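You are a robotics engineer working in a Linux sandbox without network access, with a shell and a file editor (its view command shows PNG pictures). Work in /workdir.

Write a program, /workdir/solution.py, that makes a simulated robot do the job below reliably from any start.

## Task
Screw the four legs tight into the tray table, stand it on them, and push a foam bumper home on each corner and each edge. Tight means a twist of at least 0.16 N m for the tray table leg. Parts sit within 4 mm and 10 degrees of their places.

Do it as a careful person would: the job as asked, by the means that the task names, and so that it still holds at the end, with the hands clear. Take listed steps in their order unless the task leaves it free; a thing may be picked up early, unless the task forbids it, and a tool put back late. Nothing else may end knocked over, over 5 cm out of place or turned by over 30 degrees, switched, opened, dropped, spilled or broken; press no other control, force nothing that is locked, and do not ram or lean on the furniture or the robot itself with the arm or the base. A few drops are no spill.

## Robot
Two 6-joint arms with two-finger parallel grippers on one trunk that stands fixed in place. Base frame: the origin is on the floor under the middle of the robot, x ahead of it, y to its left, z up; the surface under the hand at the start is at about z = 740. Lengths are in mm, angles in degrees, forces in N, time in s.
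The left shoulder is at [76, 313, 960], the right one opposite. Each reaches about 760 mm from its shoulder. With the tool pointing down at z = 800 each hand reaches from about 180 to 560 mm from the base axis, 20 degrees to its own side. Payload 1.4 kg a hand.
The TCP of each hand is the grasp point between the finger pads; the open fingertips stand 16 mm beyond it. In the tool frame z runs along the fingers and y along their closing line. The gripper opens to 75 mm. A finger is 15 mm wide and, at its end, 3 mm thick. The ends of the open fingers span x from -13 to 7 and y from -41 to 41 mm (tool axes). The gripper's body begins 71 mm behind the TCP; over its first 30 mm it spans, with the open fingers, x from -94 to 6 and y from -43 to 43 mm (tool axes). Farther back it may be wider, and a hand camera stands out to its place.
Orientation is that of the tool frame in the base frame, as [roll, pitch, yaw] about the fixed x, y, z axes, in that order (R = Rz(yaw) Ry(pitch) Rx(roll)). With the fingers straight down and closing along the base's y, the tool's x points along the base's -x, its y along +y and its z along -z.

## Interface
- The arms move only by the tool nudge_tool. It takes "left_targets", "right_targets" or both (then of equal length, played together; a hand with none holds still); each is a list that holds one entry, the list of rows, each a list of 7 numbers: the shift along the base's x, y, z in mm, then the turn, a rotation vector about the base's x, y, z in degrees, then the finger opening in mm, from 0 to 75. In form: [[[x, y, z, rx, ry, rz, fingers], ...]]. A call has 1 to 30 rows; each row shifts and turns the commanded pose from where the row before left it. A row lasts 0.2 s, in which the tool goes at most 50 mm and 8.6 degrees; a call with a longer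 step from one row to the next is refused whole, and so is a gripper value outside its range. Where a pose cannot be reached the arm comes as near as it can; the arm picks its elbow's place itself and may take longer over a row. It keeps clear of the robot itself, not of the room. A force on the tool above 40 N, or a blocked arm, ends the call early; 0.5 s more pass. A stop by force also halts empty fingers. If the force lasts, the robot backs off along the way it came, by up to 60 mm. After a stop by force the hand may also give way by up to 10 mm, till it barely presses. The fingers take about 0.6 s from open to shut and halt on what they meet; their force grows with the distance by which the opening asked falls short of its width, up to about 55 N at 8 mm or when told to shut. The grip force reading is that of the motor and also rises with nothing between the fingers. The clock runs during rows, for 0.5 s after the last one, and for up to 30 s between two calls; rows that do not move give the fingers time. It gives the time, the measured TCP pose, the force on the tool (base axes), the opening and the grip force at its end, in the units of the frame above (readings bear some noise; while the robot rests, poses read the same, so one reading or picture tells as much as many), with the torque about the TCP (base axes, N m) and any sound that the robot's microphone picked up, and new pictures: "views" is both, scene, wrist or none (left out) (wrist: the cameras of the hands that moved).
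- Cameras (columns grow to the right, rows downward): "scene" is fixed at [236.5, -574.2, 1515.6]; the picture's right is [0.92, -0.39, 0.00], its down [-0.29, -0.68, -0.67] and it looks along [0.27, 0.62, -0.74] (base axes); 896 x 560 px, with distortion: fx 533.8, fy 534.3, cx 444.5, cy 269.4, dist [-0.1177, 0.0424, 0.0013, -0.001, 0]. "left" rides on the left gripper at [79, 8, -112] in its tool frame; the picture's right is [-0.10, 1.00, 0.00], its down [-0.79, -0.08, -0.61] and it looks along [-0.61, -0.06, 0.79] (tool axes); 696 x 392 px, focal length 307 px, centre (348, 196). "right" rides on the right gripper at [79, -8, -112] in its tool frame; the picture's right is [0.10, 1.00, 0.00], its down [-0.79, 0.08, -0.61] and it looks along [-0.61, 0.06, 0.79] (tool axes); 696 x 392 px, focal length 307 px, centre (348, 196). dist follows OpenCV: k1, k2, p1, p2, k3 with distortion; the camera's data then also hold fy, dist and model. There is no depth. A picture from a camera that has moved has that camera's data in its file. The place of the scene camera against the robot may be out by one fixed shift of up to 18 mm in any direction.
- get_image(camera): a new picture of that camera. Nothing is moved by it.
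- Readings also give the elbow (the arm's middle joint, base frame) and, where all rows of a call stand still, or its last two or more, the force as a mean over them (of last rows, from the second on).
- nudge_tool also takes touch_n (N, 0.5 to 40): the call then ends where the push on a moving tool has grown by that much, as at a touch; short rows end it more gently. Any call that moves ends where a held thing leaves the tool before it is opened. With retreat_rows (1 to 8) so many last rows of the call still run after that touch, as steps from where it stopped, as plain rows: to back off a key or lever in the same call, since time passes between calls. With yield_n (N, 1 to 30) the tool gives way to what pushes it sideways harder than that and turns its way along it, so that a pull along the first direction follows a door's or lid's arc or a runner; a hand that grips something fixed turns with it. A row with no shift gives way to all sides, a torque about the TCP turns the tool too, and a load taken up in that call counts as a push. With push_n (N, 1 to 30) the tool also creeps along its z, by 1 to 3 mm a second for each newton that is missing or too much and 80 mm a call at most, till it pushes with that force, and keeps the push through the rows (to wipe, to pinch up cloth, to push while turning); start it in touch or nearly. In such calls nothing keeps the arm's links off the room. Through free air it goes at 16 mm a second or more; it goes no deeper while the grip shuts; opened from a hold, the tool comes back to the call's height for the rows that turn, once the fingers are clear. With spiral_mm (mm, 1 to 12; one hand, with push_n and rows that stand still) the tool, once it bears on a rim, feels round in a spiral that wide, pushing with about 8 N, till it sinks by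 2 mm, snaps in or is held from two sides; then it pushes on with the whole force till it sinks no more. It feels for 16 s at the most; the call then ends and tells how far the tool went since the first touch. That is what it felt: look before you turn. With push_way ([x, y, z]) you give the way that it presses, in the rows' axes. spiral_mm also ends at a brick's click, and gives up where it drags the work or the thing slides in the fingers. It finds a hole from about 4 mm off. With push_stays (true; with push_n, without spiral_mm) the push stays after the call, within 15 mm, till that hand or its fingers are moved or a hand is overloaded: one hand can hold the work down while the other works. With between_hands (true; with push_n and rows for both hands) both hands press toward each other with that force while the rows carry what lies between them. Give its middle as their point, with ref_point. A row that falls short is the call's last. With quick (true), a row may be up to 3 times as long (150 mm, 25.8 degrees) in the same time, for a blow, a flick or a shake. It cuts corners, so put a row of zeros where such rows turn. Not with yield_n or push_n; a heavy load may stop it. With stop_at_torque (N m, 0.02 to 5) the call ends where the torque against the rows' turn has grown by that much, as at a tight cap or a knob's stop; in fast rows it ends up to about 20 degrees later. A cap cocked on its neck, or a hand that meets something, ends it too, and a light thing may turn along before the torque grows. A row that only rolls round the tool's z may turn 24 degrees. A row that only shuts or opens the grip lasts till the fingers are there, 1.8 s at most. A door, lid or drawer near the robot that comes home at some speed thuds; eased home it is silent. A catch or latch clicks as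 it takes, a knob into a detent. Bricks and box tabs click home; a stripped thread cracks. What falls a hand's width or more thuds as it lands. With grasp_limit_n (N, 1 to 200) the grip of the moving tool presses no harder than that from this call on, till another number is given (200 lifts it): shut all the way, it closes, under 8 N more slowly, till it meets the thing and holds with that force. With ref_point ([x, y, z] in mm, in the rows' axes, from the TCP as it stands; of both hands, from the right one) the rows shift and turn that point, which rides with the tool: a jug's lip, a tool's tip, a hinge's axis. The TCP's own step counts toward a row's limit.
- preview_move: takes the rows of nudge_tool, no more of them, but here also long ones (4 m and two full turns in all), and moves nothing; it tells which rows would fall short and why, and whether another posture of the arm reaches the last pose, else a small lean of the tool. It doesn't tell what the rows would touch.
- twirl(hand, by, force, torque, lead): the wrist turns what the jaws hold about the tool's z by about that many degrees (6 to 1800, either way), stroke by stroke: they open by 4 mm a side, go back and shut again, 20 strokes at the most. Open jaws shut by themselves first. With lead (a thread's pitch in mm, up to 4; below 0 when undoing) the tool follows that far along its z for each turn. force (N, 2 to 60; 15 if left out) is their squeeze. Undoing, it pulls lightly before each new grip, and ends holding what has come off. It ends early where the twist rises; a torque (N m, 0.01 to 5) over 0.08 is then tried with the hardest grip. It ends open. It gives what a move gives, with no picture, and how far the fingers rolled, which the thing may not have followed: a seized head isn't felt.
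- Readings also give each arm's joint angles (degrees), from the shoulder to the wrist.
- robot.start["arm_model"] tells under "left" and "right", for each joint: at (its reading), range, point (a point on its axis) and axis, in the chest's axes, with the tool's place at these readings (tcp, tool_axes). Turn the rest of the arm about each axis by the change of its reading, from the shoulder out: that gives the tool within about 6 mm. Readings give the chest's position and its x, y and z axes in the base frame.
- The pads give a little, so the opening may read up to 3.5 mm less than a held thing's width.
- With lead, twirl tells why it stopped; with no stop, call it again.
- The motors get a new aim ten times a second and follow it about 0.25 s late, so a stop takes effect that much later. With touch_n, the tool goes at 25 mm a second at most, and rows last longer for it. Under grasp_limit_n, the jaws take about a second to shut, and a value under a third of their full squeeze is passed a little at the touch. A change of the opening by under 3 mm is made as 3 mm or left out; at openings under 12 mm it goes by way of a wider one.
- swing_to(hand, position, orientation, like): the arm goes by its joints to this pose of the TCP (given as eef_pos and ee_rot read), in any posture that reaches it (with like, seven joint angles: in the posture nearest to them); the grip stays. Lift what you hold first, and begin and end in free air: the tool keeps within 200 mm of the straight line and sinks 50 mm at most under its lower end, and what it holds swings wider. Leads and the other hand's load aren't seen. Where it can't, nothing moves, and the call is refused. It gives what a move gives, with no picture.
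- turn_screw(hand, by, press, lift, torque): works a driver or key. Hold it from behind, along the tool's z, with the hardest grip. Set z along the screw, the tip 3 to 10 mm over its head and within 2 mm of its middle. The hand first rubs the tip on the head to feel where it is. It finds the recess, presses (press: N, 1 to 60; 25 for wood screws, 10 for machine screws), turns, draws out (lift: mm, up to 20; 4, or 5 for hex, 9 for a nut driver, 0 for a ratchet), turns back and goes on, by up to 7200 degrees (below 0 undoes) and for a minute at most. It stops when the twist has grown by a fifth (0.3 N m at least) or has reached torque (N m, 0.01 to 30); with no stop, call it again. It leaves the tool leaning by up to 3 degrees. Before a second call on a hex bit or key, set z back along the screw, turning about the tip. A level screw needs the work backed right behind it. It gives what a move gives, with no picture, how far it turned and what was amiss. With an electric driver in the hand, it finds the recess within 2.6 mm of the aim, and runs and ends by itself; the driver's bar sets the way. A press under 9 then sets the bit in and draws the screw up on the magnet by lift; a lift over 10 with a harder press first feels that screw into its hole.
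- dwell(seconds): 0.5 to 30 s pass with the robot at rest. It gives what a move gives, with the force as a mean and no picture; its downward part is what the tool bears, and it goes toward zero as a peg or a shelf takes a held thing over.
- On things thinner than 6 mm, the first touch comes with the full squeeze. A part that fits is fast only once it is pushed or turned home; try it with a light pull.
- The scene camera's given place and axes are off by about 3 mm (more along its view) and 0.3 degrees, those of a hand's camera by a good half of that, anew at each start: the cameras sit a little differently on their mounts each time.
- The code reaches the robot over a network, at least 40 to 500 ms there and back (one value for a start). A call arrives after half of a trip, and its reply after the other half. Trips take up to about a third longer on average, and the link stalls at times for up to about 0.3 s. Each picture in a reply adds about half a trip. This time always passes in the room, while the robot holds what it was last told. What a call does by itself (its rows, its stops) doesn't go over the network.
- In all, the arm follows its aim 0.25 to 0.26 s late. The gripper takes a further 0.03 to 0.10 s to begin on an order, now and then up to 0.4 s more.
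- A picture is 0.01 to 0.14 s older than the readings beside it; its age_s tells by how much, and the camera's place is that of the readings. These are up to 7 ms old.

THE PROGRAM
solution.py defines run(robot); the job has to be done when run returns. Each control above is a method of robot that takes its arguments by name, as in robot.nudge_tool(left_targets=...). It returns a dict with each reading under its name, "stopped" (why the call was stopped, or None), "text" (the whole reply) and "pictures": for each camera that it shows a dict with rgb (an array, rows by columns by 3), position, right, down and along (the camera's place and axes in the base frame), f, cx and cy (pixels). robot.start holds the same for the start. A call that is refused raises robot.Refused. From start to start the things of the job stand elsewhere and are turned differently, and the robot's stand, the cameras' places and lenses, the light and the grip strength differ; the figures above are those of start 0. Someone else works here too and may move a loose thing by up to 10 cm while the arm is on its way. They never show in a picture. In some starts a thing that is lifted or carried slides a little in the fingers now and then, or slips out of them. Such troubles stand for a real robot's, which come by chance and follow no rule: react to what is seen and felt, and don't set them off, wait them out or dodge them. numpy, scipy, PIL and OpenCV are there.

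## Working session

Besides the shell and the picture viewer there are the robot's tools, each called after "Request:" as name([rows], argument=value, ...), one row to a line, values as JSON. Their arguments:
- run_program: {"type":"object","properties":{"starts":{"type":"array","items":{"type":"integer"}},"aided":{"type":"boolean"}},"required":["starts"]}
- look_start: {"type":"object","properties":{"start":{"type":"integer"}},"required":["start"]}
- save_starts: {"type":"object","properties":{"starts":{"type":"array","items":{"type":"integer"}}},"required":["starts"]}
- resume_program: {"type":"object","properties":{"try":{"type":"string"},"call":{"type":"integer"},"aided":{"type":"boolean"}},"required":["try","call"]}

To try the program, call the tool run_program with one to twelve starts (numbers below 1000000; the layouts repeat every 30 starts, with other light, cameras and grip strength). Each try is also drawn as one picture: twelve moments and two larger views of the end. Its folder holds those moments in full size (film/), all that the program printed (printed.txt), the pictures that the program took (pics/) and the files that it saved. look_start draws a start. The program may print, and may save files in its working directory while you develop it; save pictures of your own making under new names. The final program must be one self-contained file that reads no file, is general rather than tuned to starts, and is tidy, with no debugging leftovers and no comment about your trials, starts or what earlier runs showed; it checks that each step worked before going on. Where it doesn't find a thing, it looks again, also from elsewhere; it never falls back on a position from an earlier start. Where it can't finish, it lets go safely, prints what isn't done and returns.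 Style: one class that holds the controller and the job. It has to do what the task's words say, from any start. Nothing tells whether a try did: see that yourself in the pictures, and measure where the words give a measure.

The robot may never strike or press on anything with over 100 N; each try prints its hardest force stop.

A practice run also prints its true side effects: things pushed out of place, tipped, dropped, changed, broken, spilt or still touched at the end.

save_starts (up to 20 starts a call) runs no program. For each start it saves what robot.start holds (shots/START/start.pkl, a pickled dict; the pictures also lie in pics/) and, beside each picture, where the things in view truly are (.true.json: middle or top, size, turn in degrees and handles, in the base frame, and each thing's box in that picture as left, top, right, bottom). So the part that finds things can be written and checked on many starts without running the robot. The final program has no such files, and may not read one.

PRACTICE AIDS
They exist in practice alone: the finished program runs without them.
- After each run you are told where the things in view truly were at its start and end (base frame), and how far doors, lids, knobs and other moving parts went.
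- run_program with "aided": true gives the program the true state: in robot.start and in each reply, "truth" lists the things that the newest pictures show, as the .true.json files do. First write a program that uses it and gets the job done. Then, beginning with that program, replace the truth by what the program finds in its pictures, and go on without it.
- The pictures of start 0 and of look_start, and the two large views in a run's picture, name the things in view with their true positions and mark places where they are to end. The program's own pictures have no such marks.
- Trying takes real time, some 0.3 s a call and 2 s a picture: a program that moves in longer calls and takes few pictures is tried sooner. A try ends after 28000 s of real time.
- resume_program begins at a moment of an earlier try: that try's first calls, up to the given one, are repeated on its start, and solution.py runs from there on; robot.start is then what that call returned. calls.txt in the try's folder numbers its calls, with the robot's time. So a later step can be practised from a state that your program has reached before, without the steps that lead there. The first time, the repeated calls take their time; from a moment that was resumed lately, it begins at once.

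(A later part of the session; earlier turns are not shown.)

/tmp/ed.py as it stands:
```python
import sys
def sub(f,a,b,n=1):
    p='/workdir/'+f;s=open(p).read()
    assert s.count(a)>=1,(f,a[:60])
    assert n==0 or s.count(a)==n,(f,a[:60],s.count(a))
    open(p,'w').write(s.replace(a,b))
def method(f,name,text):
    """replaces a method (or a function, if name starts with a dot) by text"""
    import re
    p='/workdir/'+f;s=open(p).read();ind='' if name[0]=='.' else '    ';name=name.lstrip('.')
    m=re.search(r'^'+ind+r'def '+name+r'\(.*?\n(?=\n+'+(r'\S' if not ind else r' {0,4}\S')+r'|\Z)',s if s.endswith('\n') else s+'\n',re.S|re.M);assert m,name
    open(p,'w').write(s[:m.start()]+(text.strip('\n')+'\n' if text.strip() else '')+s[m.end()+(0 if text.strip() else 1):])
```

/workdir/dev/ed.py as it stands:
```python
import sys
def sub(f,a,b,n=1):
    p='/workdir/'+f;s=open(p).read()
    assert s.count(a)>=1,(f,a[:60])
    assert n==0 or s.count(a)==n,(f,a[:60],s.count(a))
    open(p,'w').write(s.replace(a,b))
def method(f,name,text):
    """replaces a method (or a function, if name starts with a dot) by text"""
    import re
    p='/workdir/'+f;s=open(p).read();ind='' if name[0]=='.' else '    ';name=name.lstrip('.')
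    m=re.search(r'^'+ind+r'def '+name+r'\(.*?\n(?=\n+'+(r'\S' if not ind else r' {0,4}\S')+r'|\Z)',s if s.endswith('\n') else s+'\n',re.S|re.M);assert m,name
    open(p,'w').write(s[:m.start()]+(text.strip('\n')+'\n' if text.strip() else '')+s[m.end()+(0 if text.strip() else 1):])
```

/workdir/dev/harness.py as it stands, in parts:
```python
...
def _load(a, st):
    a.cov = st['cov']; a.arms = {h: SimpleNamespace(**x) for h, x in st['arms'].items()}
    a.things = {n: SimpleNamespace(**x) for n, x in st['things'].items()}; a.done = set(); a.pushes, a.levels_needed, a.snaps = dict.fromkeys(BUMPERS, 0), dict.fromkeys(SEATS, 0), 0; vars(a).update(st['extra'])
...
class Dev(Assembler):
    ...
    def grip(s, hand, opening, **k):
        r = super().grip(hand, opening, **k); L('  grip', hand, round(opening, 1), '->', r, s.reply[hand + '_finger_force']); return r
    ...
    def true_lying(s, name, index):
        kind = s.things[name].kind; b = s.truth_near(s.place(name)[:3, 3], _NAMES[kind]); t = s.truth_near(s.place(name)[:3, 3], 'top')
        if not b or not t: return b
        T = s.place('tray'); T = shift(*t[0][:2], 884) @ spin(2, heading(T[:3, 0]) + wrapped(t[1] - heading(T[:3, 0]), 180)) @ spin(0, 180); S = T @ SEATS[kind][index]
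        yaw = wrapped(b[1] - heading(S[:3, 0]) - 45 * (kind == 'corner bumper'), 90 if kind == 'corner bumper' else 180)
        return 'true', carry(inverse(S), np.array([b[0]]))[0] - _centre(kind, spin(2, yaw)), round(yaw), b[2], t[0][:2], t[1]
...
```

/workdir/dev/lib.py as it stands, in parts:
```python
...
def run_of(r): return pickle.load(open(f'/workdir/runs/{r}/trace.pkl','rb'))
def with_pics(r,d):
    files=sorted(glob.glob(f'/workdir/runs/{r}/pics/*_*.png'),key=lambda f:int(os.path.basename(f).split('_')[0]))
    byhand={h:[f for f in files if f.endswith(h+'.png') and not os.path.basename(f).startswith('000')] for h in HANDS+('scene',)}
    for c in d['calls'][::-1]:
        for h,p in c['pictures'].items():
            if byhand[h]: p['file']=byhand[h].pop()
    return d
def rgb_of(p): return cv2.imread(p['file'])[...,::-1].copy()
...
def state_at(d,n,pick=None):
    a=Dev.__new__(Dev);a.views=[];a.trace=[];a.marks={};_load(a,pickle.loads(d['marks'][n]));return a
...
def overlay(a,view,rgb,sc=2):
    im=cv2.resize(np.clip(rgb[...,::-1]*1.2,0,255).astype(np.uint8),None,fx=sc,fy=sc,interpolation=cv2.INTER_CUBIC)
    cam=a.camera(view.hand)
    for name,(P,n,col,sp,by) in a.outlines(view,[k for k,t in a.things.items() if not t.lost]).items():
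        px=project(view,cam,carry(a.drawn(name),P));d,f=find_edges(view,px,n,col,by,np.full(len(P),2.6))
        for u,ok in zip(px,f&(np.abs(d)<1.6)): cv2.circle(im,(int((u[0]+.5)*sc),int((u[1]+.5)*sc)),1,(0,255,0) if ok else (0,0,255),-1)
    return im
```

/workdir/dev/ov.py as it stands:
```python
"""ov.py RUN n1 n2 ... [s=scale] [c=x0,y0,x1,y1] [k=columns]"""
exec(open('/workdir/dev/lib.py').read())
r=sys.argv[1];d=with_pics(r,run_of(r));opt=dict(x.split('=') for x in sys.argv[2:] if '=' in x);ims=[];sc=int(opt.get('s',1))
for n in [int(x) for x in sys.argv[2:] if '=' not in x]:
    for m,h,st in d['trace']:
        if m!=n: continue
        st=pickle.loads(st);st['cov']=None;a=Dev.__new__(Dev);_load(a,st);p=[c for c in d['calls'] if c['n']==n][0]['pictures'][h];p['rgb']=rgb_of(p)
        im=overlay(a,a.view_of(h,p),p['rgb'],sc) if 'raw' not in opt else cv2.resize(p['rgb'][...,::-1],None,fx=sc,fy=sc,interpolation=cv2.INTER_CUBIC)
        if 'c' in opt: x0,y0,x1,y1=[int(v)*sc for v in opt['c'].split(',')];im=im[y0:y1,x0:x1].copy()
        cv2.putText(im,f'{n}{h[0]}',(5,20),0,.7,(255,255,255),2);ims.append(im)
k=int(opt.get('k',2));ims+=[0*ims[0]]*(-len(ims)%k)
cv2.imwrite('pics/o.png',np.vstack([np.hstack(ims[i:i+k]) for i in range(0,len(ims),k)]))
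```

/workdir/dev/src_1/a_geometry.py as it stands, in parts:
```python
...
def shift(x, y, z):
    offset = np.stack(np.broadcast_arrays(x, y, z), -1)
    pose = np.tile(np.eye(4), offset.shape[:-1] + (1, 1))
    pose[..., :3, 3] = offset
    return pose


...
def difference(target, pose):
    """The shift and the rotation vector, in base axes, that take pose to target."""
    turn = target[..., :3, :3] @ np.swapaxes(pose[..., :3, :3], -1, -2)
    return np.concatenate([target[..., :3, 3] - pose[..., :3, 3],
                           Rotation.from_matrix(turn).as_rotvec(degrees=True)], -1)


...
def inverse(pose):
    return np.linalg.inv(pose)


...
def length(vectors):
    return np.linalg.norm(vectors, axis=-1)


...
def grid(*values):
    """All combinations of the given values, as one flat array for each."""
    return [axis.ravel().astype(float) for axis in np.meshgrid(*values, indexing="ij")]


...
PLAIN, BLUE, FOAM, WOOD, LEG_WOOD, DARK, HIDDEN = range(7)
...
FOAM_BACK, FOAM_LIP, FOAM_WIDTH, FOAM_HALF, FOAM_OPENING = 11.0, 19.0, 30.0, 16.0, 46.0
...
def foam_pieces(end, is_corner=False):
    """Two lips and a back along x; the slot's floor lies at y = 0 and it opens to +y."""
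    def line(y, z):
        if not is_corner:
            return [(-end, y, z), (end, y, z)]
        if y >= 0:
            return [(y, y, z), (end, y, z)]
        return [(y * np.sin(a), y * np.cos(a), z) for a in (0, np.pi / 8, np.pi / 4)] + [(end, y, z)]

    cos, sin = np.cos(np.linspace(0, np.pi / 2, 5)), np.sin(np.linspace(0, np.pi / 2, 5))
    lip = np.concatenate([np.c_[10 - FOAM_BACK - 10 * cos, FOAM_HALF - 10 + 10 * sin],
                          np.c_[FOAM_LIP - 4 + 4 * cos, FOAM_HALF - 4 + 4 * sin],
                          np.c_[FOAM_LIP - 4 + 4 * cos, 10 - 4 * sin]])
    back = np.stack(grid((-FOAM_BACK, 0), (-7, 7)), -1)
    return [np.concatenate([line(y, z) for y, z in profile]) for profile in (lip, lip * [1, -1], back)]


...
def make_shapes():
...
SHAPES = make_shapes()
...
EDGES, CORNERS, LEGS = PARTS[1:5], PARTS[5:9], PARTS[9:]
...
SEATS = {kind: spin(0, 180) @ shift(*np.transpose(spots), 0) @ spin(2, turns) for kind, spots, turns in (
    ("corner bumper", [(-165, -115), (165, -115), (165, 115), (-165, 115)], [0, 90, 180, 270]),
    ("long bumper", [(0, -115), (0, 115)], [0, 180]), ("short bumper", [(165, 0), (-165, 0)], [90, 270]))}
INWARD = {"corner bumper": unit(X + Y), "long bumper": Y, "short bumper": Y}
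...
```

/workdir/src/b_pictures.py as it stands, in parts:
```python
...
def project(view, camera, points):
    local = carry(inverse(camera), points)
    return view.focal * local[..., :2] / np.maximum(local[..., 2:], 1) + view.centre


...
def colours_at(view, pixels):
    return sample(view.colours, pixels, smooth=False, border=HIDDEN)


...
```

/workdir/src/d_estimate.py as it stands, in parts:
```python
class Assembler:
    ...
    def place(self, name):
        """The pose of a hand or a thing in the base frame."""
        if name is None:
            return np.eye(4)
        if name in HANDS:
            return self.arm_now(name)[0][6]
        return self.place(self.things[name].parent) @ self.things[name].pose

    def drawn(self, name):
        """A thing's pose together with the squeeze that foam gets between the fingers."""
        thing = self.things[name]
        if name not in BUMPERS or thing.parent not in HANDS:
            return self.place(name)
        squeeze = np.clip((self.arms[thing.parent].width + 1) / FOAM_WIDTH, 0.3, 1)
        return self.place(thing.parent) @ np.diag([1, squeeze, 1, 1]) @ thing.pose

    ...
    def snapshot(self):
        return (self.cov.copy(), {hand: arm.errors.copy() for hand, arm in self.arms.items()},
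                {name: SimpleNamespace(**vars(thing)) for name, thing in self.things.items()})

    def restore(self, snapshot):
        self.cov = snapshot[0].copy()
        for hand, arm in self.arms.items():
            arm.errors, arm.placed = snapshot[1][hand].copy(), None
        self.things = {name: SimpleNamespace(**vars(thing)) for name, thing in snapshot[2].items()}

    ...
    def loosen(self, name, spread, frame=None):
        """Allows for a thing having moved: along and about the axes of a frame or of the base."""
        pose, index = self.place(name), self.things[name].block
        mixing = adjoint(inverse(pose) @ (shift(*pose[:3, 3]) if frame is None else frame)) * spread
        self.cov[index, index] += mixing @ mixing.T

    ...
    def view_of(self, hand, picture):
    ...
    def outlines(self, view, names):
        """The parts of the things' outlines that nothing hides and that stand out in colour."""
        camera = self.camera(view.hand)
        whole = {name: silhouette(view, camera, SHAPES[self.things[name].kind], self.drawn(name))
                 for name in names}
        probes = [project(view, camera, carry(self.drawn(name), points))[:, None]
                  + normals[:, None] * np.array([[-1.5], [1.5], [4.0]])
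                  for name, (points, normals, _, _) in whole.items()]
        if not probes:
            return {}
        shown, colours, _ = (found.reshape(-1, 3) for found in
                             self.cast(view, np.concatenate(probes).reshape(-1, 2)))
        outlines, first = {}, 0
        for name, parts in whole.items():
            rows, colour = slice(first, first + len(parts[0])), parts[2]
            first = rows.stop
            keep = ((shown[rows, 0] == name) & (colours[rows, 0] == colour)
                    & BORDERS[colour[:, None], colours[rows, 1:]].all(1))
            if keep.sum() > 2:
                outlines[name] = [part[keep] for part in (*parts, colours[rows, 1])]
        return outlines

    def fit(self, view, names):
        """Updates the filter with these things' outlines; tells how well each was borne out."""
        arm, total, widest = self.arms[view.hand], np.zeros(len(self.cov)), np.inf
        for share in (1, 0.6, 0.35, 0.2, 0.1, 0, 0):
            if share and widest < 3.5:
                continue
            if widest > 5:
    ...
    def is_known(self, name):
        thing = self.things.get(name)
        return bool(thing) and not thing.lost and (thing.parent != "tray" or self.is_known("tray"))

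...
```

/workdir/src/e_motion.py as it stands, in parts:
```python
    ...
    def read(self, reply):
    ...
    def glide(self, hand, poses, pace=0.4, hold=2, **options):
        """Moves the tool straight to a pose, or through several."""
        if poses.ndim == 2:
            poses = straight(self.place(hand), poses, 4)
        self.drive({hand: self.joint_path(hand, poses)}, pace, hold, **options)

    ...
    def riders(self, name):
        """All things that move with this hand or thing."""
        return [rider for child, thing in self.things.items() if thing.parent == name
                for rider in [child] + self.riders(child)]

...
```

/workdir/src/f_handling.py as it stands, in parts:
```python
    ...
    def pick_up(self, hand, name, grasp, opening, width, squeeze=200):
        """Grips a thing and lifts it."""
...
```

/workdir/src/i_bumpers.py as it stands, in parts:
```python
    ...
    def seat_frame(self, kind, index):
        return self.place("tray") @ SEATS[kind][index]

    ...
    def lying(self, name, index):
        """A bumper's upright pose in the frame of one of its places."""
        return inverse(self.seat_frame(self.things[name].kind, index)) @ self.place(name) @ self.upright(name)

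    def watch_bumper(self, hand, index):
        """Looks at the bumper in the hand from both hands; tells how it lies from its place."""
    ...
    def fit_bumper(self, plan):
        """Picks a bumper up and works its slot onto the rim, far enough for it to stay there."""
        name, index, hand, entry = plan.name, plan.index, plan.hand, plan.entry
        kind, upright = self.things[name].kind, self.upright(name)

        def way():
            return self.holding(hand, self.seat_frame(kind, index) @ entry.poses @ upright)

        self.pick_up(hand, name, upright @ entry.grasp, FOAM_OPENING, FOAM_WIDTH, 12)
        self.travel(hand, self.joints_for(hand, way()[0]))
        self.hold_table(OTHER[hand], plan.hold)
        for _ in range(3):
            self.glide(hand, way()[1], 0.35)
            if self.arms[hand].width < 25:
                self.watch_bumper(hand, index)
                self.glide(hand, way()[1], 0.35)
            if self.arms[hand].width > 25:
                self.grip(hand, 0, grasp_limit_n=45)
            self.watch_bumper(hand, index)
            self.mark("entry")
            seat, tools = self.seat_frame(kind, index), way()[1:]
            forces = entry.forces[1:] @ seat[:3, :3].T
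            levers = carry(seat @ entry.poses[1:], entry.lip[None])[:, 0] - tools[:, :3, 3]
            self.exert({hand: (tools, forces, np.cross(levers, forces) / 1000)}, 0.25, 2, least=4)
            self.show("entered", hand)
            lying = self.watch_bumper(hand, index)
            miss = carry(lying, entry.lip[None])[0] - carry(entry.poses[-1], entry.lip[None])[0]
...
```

```bash
cd /workdir; cat src/b_pictures.py | head -150; python3 dev/ov.py 044_start22 399 412 k=2
```

```text
# ------------------------------------------------------------------------------------- pictures

# What the right camera sees of its own gripper, shut and open; the left one sees the mirror image.
GRIPPER_OUTLINES = (
    ([[347, 154], [352, 154], [352, 180], [350, 300], [472, 305], [480, 320], [492, 348],
      [480, 392], [275, 392], [258, 320], [272, 266], [334, 187]],
     [[263, 147], [270, 149], [270, 176], [252, 293], [335, 299], [341, 310], [340, 338],
      [330, 392], [160, 388], [102, 310], [143, 251], [237, 179]]),
    ([[347, 154], [348, 180], [348, 340], [400, 381], [435, 298], [427, 273], [365, 189], [352, 154]],
     [[427, 161], [422, 180], [423, 340], [496, 383], [566, 305], [548, 280], [458, 198], [432, 161]]),
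    ([[182, 329], [484, 344], [499, 392], [165, 392], [167, 367]],) * 2)


# For the colour that is expected (rows) and the colour that is seen (columns): whether an outline
# can be told between them, and how much it speaks for a thing being there.
BORDERS = np.array([[0, 0, 0, 0, 0, 0, 0],
                    [1, 0, 0, 0, 0, 0, 0],
                    [1, 1, 0, 1, 1, 1, 0],
                    [1, 1, 1, 0, 1, 1, 0],
                    [1, 1, 1, 1, 0, 1, 0],
                    [1, 1, 1, 1, 1, 0, 0]], bool)
WORTH = np.array([[0, 0, 0, 0, 0, 0, 0],
                  [-1.5, 1, 0.3, 0.3, 0.3, 0, 0],
                  [-1.5, -1.5, 1, -1.5, -0.3, -0.3, 0],
                  [-1.5, -1.5, 0, 1, 0.3, 0, 0],
                  [-1.5, -1.5, -0.3, -0.6, 1, -0.2, 0],
                  [-1.5, -1.5, -0.3, -1.5, -0.2, 1, 0]])


def chroma(rgb):
    """The logarithms of red and of blue over green, and the brightness."""
    smooth = cv2.GaussianBlur(rgb.astype(np.float32), (0, 0), 1.0) + 4
    return np.log(smooth[..., ::2] / smooth[..., 1:2]), smooth[..., 1]


def board_colour(rgb):
    """The chroma and brightness of the work board: the bluest of the large areas in view."""
    tint, green = chroma(rgb)
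    counts = np.histogram2d(*tint[green > 30].T, bins=120, range=((-0.6, 0.6),) * 2)[0]
    counts = ndimage.gaussian_filter(counts, 1.2)
    tops = (counts == ndimage.maximum_filter(counts, 5)) & (counts > 0.05 * counts.max())
    peaks = np.argwhere(tops) * 0.01 - 0.595
    peak = peaks[np.argmax(2 * peaks[:, 1] - peaks[:, 0])]
    return peak, np.median(green[length(tint - peak) < 0.04])


def classify(rgb, reference):
    tint, green = chroma(rgb)
    red, blue = np.moveaxis(tint - reference[0], -1, 0)
    colours = np.full(red.shape, PLAIN, np.uint8)
    colours[(green < 0.9 * reference[1]) & (blue > -0.2)] = DARK
    colours[(blue - red > -0.1) & (red < 0.05) & (red > -0.12)] = BLUE
    colours[(red < -0.15) & (blue < -0.08)] = FOAM
    wooden = (red - blue > 0.62) & (red > 0.11)
    colours[wooden] = WOOD
    colours[wooden & (red > 0.357) & (red > 0.15 - 0.33 * blue)] = LEG_WOOD
    return colours


def gripper_mask(hand, width, size):
    mask = np.zeros(size, np.uint8)
    for shut, wide in GRIPPER_OUTLINES:
        outline = np.array(shut) + np.subtract(wide, shut) * width / 75
        if hand == "left":
            outline[:, 0] = size[1] - 1 - outline[:, 0]
        cv2.fillPoly(mask, [outline.round().astype(np.int32)], 1)
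    return cv2.dilate(mask, np.ones((13, 13), np.uint8)) > 0


def project(view, camera, points):
    local = carry(inverse(camera), points)
    return view.focal * local[..., :2] / np.maximum(local[..., 2:], 1) + view.centre


def rays(view, camera, pixels):
    return np.c_[(pixels - view.centre) / view.focal, np.ones(len(pixels))] @ camera[:3, :3].T


def sample(image, pixels, smooth=True, border=0):
    """The image's values at any array of pixel positions."""
    flat = np.clip(pixels, -9, 9999).reshape(-1, 2).astype(np.float32)
    padded = np.concatenate([flat, np.zeros((-len(flat) % 1024 + 1024, 2), np.float32)])
    values = cv2.remap(image, padded.reshape(-1, 1024, 2), None,
                       cv2.INTER_LINEAR if smooth else cv2.INTER_NEAREST, borderValue=border)
    return values.reshape(len(padded), -1)[:len(flat)].reshape(pixels.shape[:-1] + image.shape[2:])


def colours_at(view, pixels):
    return sample(view.colours, pixels, smooth=False, border=HIDDEN)


def find_edges(view, pixels, normals, colours, beyond, reach):
    """How far along each normal its colour really ends, and whether such an end was found."""
    span = int(reach.max()) + 4
    steps = np.arange(-span, span + 1.0)
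    seen = colours_at(view, pixels[:, None] + normals[:, None] * steps[:, None])
    any_wood = np.isin(colours, (WOOD, LEG_WOOD)) & ~np.isin(beyond, (WOOD, LEG_WOOD))
    seen = np.where(any_wood[:, None] & np.isin(seen, (WOOD, LEG_WOOD)), colours[:, None], seen)
    inside = (seen == colours[:, None]).astype(float)
    outside = BORDERS[colours[:, None], seen]
    end = len(steps) - 4
    score = sum(inside[:, 4 - k:end - k] + outside[:, 4 + k:end + k] for k in (1, 2, 3)) / 6
    away = np.abs(steps[4:-4]) / reach[:, None]
    score[away > 1] = 0
    best = np.argmax(score - 0.15 * away, 1)
    found = score[np.arange(len(best)), best] > 0.8
    distance = steps[4:-4][best]
    for _ in range(2):
        across = distance[:, None] + np.arange(-3, 3.1, 0.5)
        shades = sample(view.shades, pixels[:, None] + normals[:, None] * across[..., None])
        beyond = shades[:, -2:].mean(1, keepdims=True)
        contrast = shades[:, :2].mean(1, keepdims=True) - beyond
        share = ((shades - beyond) * contrast).sum(2) / ((contrast ** 2).sum(2) + 1e-6)
        distance = distance + np.clip(share, 0, 1)[:, 2:-2].sum(1) / 2 - 2.25
    return distance + EDGE_BIAS[colours], found


def entry_depth(piece, origin, directions):
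    """How far along each ray it enters a convex piece; infinite where it misses."""
    depth = np.full(len(directions), np.inf)
    near = length(np.cross(unit(directions), piece.middle - origin)) < piece.radius
    if near.any():
        slope = directions[near] @ piece.planes[:, :3].T + 1e-12
        meets = -(piece.planes[:, :3] @ origin + piece.planes[:, 3]) / slope
        enter = np.where(slope < 0, meets, 0).max(1)
        depth[near] = np.where(enter < np.where(slope > 0, meets, np.inf).min(1), enter, np.inf)
    return depth


def silhouette(view, camera, shape, pose):
    """The points of a thing's outline: local place, image normal, colour, length in pixels."""
    samples, eye = shape.samples, inverse(pose) @ camera
    sight = eye[:3, 3] - samples[:, 0]
    facing = np.einsum("nkj,nj->nk", samples[:, 2:4], sight) > 0
    keep = (facing[:, 0] != facing[:, 1]) & (sight @ eye[:3, 2] < -25)
    points, along, outward = samples[keep, 0], samples[keep, 1], samples[keep, 4]
    colours = shape.colours[keep]
    pixels = project(view, eye, points)
    tangent = (project(view, eye, points + 0.01 * along) - pixels) * 100
    normals = unit(tangent[:, ::-1] * [1, -1])
    normals *= np.sign(((project(view, eye, points + 0.01 * outward) - pixels) * normals).sum(1))[:, None]
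    keep = ((colours_at(view, pixels + 3 * normals) != HIDDEN)
            & (colours_at(view, pixels - 3 * normals) != HIDDEN))
    return points[keep], normals[keep], colours[keep], np.minimum(length(tangent[keep]), 8)


def agreement(normals, spans, matched):
    """An outline's length in pixels, its matched share, and that share in the worst direction."""
    angle = np.arange(8) * np.pi / 8
    weights = spans[:, None] * (normals @ [np.cos(angle), np.sin(angle)]) ** 2
```

View /workdir/pics/o.png

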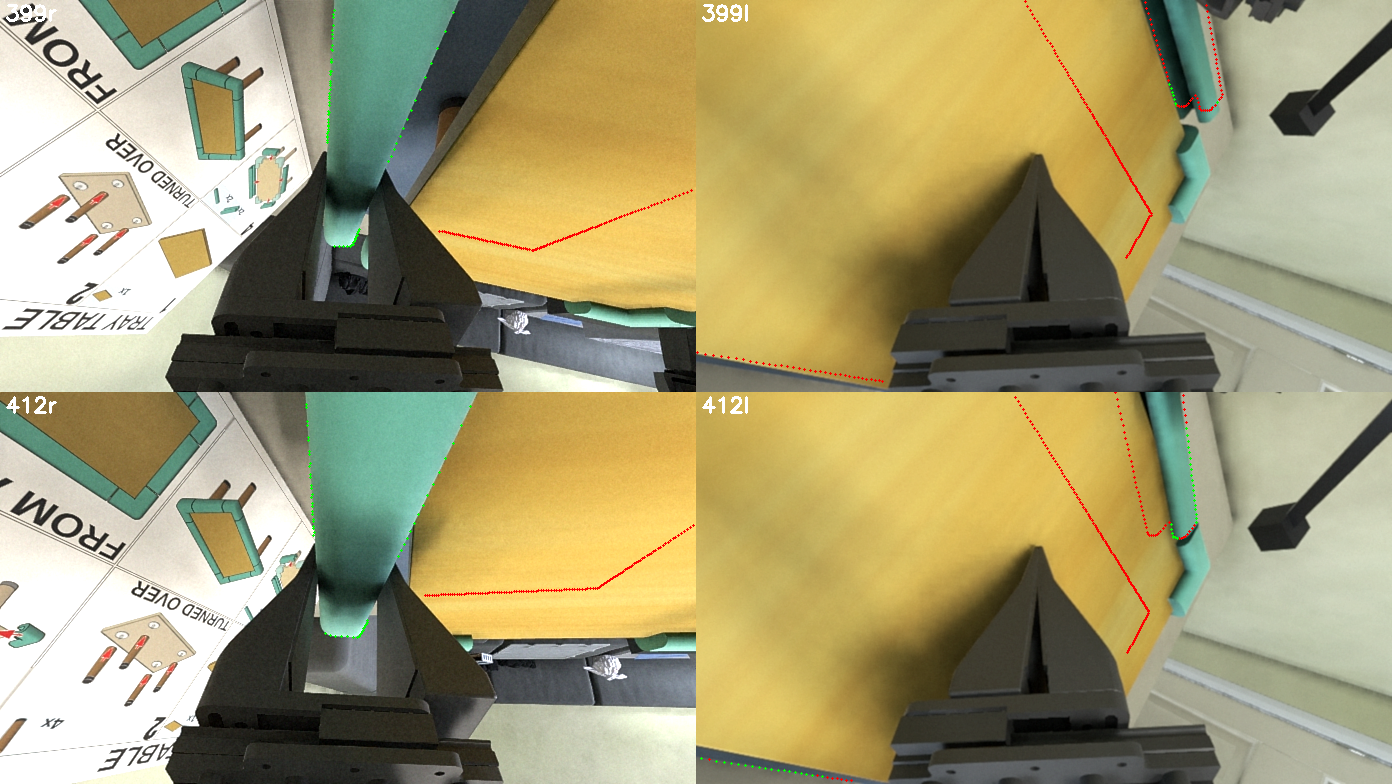

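```bash
cd /workdir; python3 - <<'E'
exec(open('/workdir/dev/ed.py').read())
sub('src/d_estimate.py','''                outlines[name] = [part[keep] for part in (*parts, colours[rows, 1])]
        return outlines
''','''                outlines[name] = [part[keep] for part in (*parts, colours[rows, 1])]
        if "tray" in outlines:
            # A side of the slab that lies in shade doesn't look like wood, which then ends at the nearer edge.
            points, beyond, eye = outlines["tray"][0], outlines["tray"][4], inverse(self.place("tray")) @ camera
            shaded = (np.isin(colours_at(view, project(view, eye, points * [1, 1, 0])), (PLAIN, DARK))
                      & (points[:, 2] * eye[2, 3] < 0) & (beyond == BLUE))
            points[shaded, 2] = 4.5 * np.sign(eye[2, 3])
        return outlines
''')
sub('src/d_estimate.py','''            thing = self.things[name]
            if thing.parent is None and support[name].pixels > 80 and support[name].share < 0.5:
                thing.lost = True
''','''            pixels, shares = np.transpose([(support[part].pixels, support[part].share)
                                           for part in [name] + self.riders(name) if part in support])
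            is_free = self.things[name].parent is None and all(arm.held != name for arm in self.arms.values())
            if is_free and pixels.sum() > 80 and pixels @ shares < 0.5 * pixels.sum():
                self.things[name].lost = True
''')
sub('src/i_bumpers.py','''            self.glide(hand, way()[1], 0.35)
            if self.arms[hand].width < 25:
                self.watch_bumper(hand, index)
                self.glide(hand, way()[1], 0.35)
            if self.arms[hand].width > 25:
                self.grip(hand, 0, grasp_limit_n=45)
''','''            hover(1)
            if self.arms[hand].width < 26:
                self.watch_bumper(hand, index)
                hover(1.5)
            if self.arms[hand].width > 26:
                self.grip(hand, 0, grasp_limit_n=45)
''')
sub('src/i_bumpers.py','''        self.pick_up(hand, name, upright @ entry.grasp''','''        def hover(share):
            """Close to the rim, foam that the fingers have squashed springs back and can be gripped hard."""
            dips = share * (self.arms[hand].width < 26) * np.array([0, 3 if name in CORNERS else 9, 0])
            inward = self.seat_frame(kind, index)[:3, :3] @ INWARD[kind]
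            self.glide(hand, shift(*np.outer(inward, dips)) @ way()[1], 0.35, least=3)

        self.pick_up(hand, name, upright @ entry.grasp''')
E
cat > /tmp/t1.py <<'E'
exec(open('/workdir/dev/lib.py').read())
r='044_start22';d=with_pics(r,run_of(r))
a=state_at(d,387)
st=pickle.loads([t for t in d['trace'] if t[0]==399][0][2]);st['cov']=a.cov;_load(a,st);a.things['tray'].lost=False
c=[c for c in d['calls'] if c['n']==399][0];ims=[]
for h in ('right','left'):
    p=c['pictures'][h];p['rgb']=rgb_of(p);v=a.view_of(h,p);a.loosen('tray',(1,1,0,0,0,.4));a.loosen('long bumper 1',(3,3,2,1,1,1))
    s=a.fit(v,[n for n in a.things if a.is_known(n)]);print({k:(round(x.pixels),round(x.share,2),round(x.worst,2)) for k,x in s.items()},difference(a.lying('long bumper 1',0),np.eye(4)))
    pal=np.array([[200,200,200],[200,80,0],[120,220,0],[0,200,255],[0,70,140],[30,30,30],[255,0,255]],np.uint8)
    ims.append(np.vstack([overlay(a,v,p['rgb'],1),pal[v.colours]]))
cv2.imwrite('/workdir/pics/o.png',np.hstack(ims))
E
python3 /tmp/t1.py
```

```text
{'tray': (287, np.float64(0.47), np.float64(0.15)), 'long bumper 1': (484, np.float64(0.96), np.float64(0.96)), 'corner bumper 1': (12, np.float64(0.0), np.float64(0.34)), 'corner bumper 4': (272, np.float64(0.98), np.float64(0.82)), 'leg 2': (103, np.float64(0.75), np.float64(0.68))} [  2.8 -35.4  -1.4 -10.8   0.3  -0.5]
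{'board': (38, np.float64(0.0), np.float64(0.14)), 'tray': (349, np.float64(0.98), np.float64(0.95)), 'long bumper 1': (162, np.float64(0.71), np.float64(0.25)), 'corner bumper 3': (261, np.float64(0.98), np.float64(0.93))} [ -0.5 -36.6  -1.3 -10.6   0.8  -0. ]
```

View /workdir/pics/o.png

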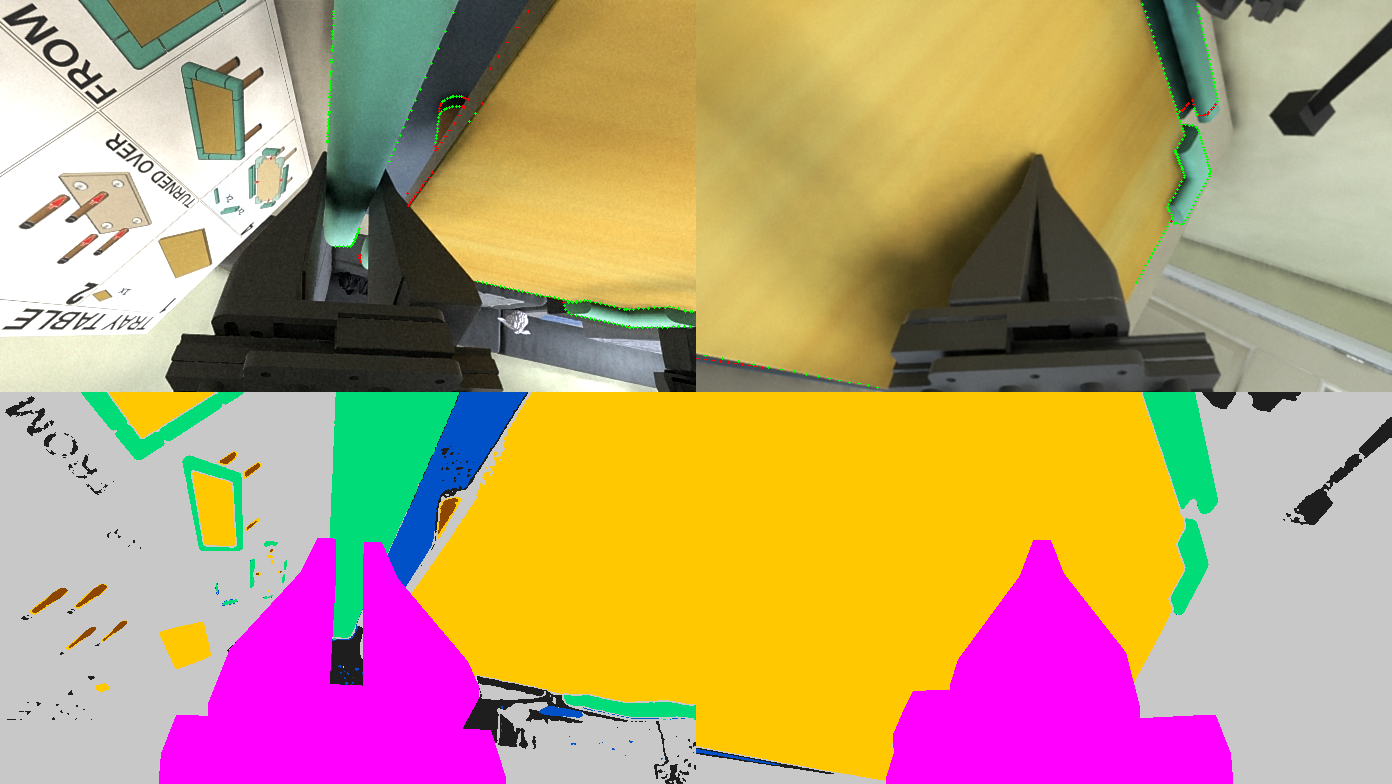

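```bash
cd /workdir; cat > /tmp/t2.py <<'E'
exec(open('/workdir/dev/lib.py').read())
def pieces(P):
    back,lipy,rb,rl,top=P
    def foam(end,is_corner=False):
        def line(y, z):
            if not is_corner: return [(-end, y, z), (end, y, z)]
            if y >= 0: return [(y, y, z), (end, y, z)]
            return [(y * np.sin(a), y * np.cos(a), z) for a in (0, np.pi / 8, np.pi / 4)] + [(end, y, z)]
        cos, sin = np.cos(np.linspace(0, np.pi / 2, 5)), np.sin(np.linspace(0, np.pi / 2, 5))
        lip = np.concatenate([np.c_[rb - back - rb * cos, top - rb + rb * sin],np.c_[lipy - rl + rl * cos, top - rl + rl * sin],np.c_[lipy - rl + rl * cos, 6+rl - rl * sin]])
        b = np.stack(grid((-back, 0), (-(top-rb)-1, top-rb+1)), -1)
        return [np.concatenate([line(y, z) for y, z in profile]) for profile in (lip, lip * [1, -1], b)]
    return foam
cases=[]
for r,ns,m,name,idx in (('043_start22',(404,413,416),387,'long bumper 1',0),('042_start22',(405,407,412),387,'long bumper 1',0),('040_start22',(260,262,296,320,322),None,None,None),('041_start22',(355,357),None,None,None)):
    d=with_pics(r,run_of(r))
    for n in ns:
        t=[t for t in d['trace'] if t[0]==n][0];mm=max(k for k in d['marks'] if k<=n);a=state_at(d,mm);st=pickle.loads(t[2]);st['cov']=a.cov;_load(a,st)
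        c=[c for c in d['calls'] if c['n']==n][0];h=t[1];p=c['pictures'][h];p['rgb']=rgb_of(p);a.reply=c;nm=a.arms[h].held;k=a.things[nm].kind
        i=min(range(len(SEATS[k])),key=lambda i:length(a.lying(nm,i)[:3,3]))
        cases.append((a,a.snapshot(),a.view_of(h,p),nm,i,h))
for P in [(11,19,10,4,16),(10.5,18.5,10,4,16),(11,19,13,4,16),(11,19,10,5,16),(11,19,12,5,16),(11,18,10,4,16),(10,19,10,4,16)]:
    foam_pieces=pieces(P);SHAPES.update(make_shapes());out=[]
    for a,snap,v,nm,i,h in cases:
        a.restore(snap);a.loosen(nm,(3,1,3,1,1,1),a.place(h));a.loosen('tray',(1,1,0,0,0,.3))
        for _ in range(2): s=a.fit(v,[n for n in a.things if a.is_known(n)])
        out.append(np.r_[a.lying(nm,i)[:3,3]-a.true_lying(nm,i)[1],s[nm].share*10])
    out=np.array(out);print(P,'long',out[:6].mean(0),'corner',out[6:].mean(0),'z',out[:,2])
E
python3 /tmp/t2.py
```

```text
(11, 19, 10, 4, 16) long [ 7.6 -2.7 -1.3  9.8] corner [ 2.3  0.  -0.5  9. ] z [-3.1  0.2 -1.3 -1.  -1.2 -1.2 -2.1  0.1 -0.9  1.  -1.8  1.6 -1.6]
(10.5, 18.5, 10, 4, 16) long [ 3.3 -2.5 -0.1  9.7] corner [ 1.9 -0.4  0.3  9.4] z [-1.9  1.4 -0.2  0.1  0.1 -0.3 -1.5  0.5 -0.2  2.1 -0.9  2.6 -0.5]
(11, 19, 13, 4, 16) long [ 6.2 -3.1 -0.5  9.8] corner [ 1.8 -0.5  0.3  9.9] z [-2.5  0.8 -0.8 -0.2 -0.1 -0.2 -2.5 -0.5  1.6  2.4 -0.9  2.7 -0.3]
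(11, 19, 10, 5, 16) long [ 5.6 -2.4 -0.8  9.9] corner [ 2.4  0.  -0.5  9.3] z [-2.5  0.8 -0.7 -0.6 -0.7 -0.9 -2.2  0.1 -0.6  1.1 -1.8  1.6 -1.4]
(11, 19, 12, 5, 16) long [ 4.6 -2.4 -0.3  9.8] corner [ 2.1 -0.4  0.1 10. ] z [-2.1  1.2 -0.4 -0.1 -0.1 -0.1 -2.5 -0.3  1.   2.1 -1.1  2.4 -0.6]
(11, 18, 10, 4, 16) long [ 3.2 -2.  -0.2  9.7] corner [ 2.4  0.  -0.4  9.3] z [-2.   1.4 -0.2  0.1 -0.1 -0.4 -2.1  0.1 -0.7  1.1 -1.8  1.7 -1.3]
(10, 19, 10, 4, 16) long [ 3.4 -3.  -0.1  9.7] corner [ 1.4 -0.8  1.   9.3] z [-1.9  1.4 -0.1  0.2  0.1 -0.3 -0.8  1.   0.3  3.  -0.1  3.4  0.3]
```

```bash
cd /workdir; sed -i 's/^for P in \[.*\]:$/for P in [(11,19,12,4.99,16),(11,19,14,4.99,16),(10.7,18.7,12,4.99,16),(11,18.5,12,4.99,16),(10.7,18.7,11,4.99,16),(11,18.5,13,4.99,16),(11,19,12,4.99,16.4)]:/' /tmp/t2.py; python3 /tmp/t2.py; grep -n "shaded" src/d_estimate.py; grep -n "def hover" src/i_bumpers.py
```

```text
(11, 19, 12, 4.99, 16) long [ 4.6 -2.4 -0.3  9.8] corner [ 2.1 -0.4  0.1 10. ] z [-2.1  1.1 -0.4 -0.1 -0.1 -0.1 -2.5 -0.3  1.   2.1 -1.1  2.4 -0.6]
(11, 19, 14, 4.99, 16) long [ 4.2 -3.   0.2  9.7] corner [ 1.5 -0.7  0.8  9.8] z [-1.8  1.6  0.1  0.5  0.6  0.3 -1.7  0.1  2.5  2.5 -0.7  2.8 -0.1]
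(10.7, 18.7, 12, 4.99, 16) long [ 2.2 -2.4  0.4  9.7] corner [ 1.8 -0.6  0.6 10. ] z [-1.5  1.7  0.3  0.6  0.6  0.4 -2.  -0.   1.3  2.7 -0.7  2.9 -0. ]
(11, 18.5, 12, 4.99, 16) long [ 2.5 -2.1  0.2  9.6] corner [ 2.1 -0.4  0.2  9.9] z [-1.6  1.7  0.1  0.4  0.5  0.3 -2.4 -0.3  1.   2.2 -1.1  2.3 -0.5]
(10.7, 18.7, 11, 4.99, 16) long [ 2.5 -2.2  0.1  9.7] corner [ 2.  -0.4  0.4  9.7] z [-1.7  1.6  0.1  0.3  0.3  0.3 -1.8  0.2  0.5  2.3 -0.9  2.5 -0.4]
(11, 18.5, 13, 4.99, 16) long [ 2.1 -2.3  0.5  9.7] corner [ 1.9 -0.6  0.4  9.8] z [-1.4  1.9  0.3  0.8  0.9  0.8 -2.4 -0.5  1.8  2.3 -0.9  2.7 -0.2]
(11, 19, 12, 4.99, 16.4) long [ 4.5 -2.4 -0.7  9.9] corner [ 2.  -0.3 -0.1  9.9] z [-2.6  0.6 -0.9 -0.5 -0.5 -0.5 -2.   0.2 -0.1  1.7 -1.5  2.1 -1. ]
239:            shaded = (np.isin(colours_at(view, project(view, eye, points * [1, 1, 0])), (PLAIN, DARK))
241:            points[shaded, 2] = 4.5 * np.sign(eye[2, 3])
169:        def hover(share):
```

```bash
cd /workdir; python3 - <<'E'
exec(open('/workdir/dev/ed.py').read())
sub('src/a_geometry.py','''    lip = np.concatenate([np.c_[10 - FOAM_BACK - 10 * cos, FOAM_HALF - 10 + 10 * sin],
                          np.c_[FOAM_LIP - 4 + 4 * cos, FOAM_HALF - 4 + 4 * sin],
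                          np.c_[FOAM_LIP - 4 + 4 * cos, 10 - 4 * sin]])
    back = np.stack(grid((-FOAM_BACK, 0), (-7, 7)), -1)
''','''    lip = np.concatenate([np.c_[1.2 - 12 * cos, 4 + 12 * sin], np.c_[13.6 + 5 * cos, 11 + 5 * sin],
                          np.c_[13.6 + 5 * cos, 11 - 5 * sin][1:]])
    back = np.stack(grid((-10.8, 0), (-5, 5)), -1)
''')
E
python3 /tmp/t1.py; timeout 500 python3 dev/sim.py m_b5 042_start22:387 2>&1 | tail -3; python3 build.py m_b5 042_start22 387
```

```text
{'tray': (288, np.float64(0.47), np.float64(0.15)), 'long bumper 1': (471, np.float64(0.98), np.float64(0.97)), 'corner bumper 4': (271, np.float64(0.97), np.float64(0.96)), 'leg 2': (103, np.float64(0.77), np.float64(0.69))} [  0.2 -35.2   0.2 -11.    0.6  -0.4]
{'tray': (350, np.float64(0.92), np.float64(0.87)), 'long bumper 1': (167, np.float64(1.0), np.float64(1.0)), 'corner bumper 3': (212, np.float64(0.95), np.float64(0.91))} [ -5.  -32.1   1.2 -11.2   1.   -0.8]
RuntimeError: no bumper can be brought to its place

== 042_start22:387 calls 86 pics 22 t 211 cpu 9
2553 lines
```

Request:
resume_program(try="042_start22", call=387, aided=true)

```text
start 22: the program ran to its end; ended at 1419 s after 65 calls; force stops 0; side effects: tray top is still touched; picture: runs/045_start22/film.png
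truly, at the start (base frame, mm): tray table top middle [360.0, 10.0, 760.0], turned -90.0 degrees; tray table leg middle [498.0, 287.0, 761.0], turned 95.0 degrees; tray table leg middle [468.0, 377.0, 761.0], turned -96.0 degrees; tray table leg middle [446.0, 215.0, 811.0], turned 16.0 degrees; tray table leg middle [507.0, 191.0, 762.0], turned -177.0 degrees; corner bumper middle [321.0, 244.0, 762.0], turned 45.0 degrees; corner bumper middle [321.0, 344.0, 762.0], turned 45.0 degrees; corner bumper middle [231.0, 244.0, 762.0], turned 45.0 degrees; corner bumper middle [231.0, 344.0, 762.0], turned 45.0 degrees; long edge bumper middle [360.0, -211.0, 762.0], turned 0.0 degrees; short edge bumper middle [280.0, -336.0, 762.0], turned 0.0 degrees; long edge bumper middle [360.0, -273.0, 762.0], turned 0.0 degrees; short edge bumper middle [440.0, -336.0, 762.0], turned 0.0 degrees; work board middle [360.0, 10.0, 743.0], turned -90.0 degrees; tray table leaflet middle [710.0, 101.0, 873.0], turned -87.0 degrees
truly, at the end (base frame, mm): tray table top middle [386.0, -11.0, 876.0], turned -91.0 degrees; tray table leg middle [454.0, 105.0, 811.0], turned -73.0 degrees; tray table leg middle [320.0, 107.0, 811.0], turned 105.0 degrees; tray table leg middle [317.0, -127.0, 811.0], turned -54.0 degrees; corner bumper middle [489.0, 139.0, 884.0], turned 134.0 degrees; corner bumper middle [282.0, -161.0, 884.0], turned -46.0 degrees; corner bumper middle [485.0, -163.0, 884.0], turned 44.0 degrees; corner bumper middle [287.0, 142.0, 884.0], turned -136.0 degrees; long edge bumper middle [359.0, -210.0, 762.0], turned 0.0 degrees; short edge bumper middle [279.0, -335.0, 762.0], turned 0.0 degrees; long edge bumper middle [496.0, -12.0, 884.0], turned 89.0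 degrees; short edge bumper middle [377.0, -195.0, 883.0], turned 22.0 degrees; work board middle [359.0, 11.0, 743.0], turned -90.0 degrees; tray table leaflet middle [710.0, 101.0, 873.0], turned -87.0 degrees
calls 452 time 1418.8 cpu 30 wall 314
```

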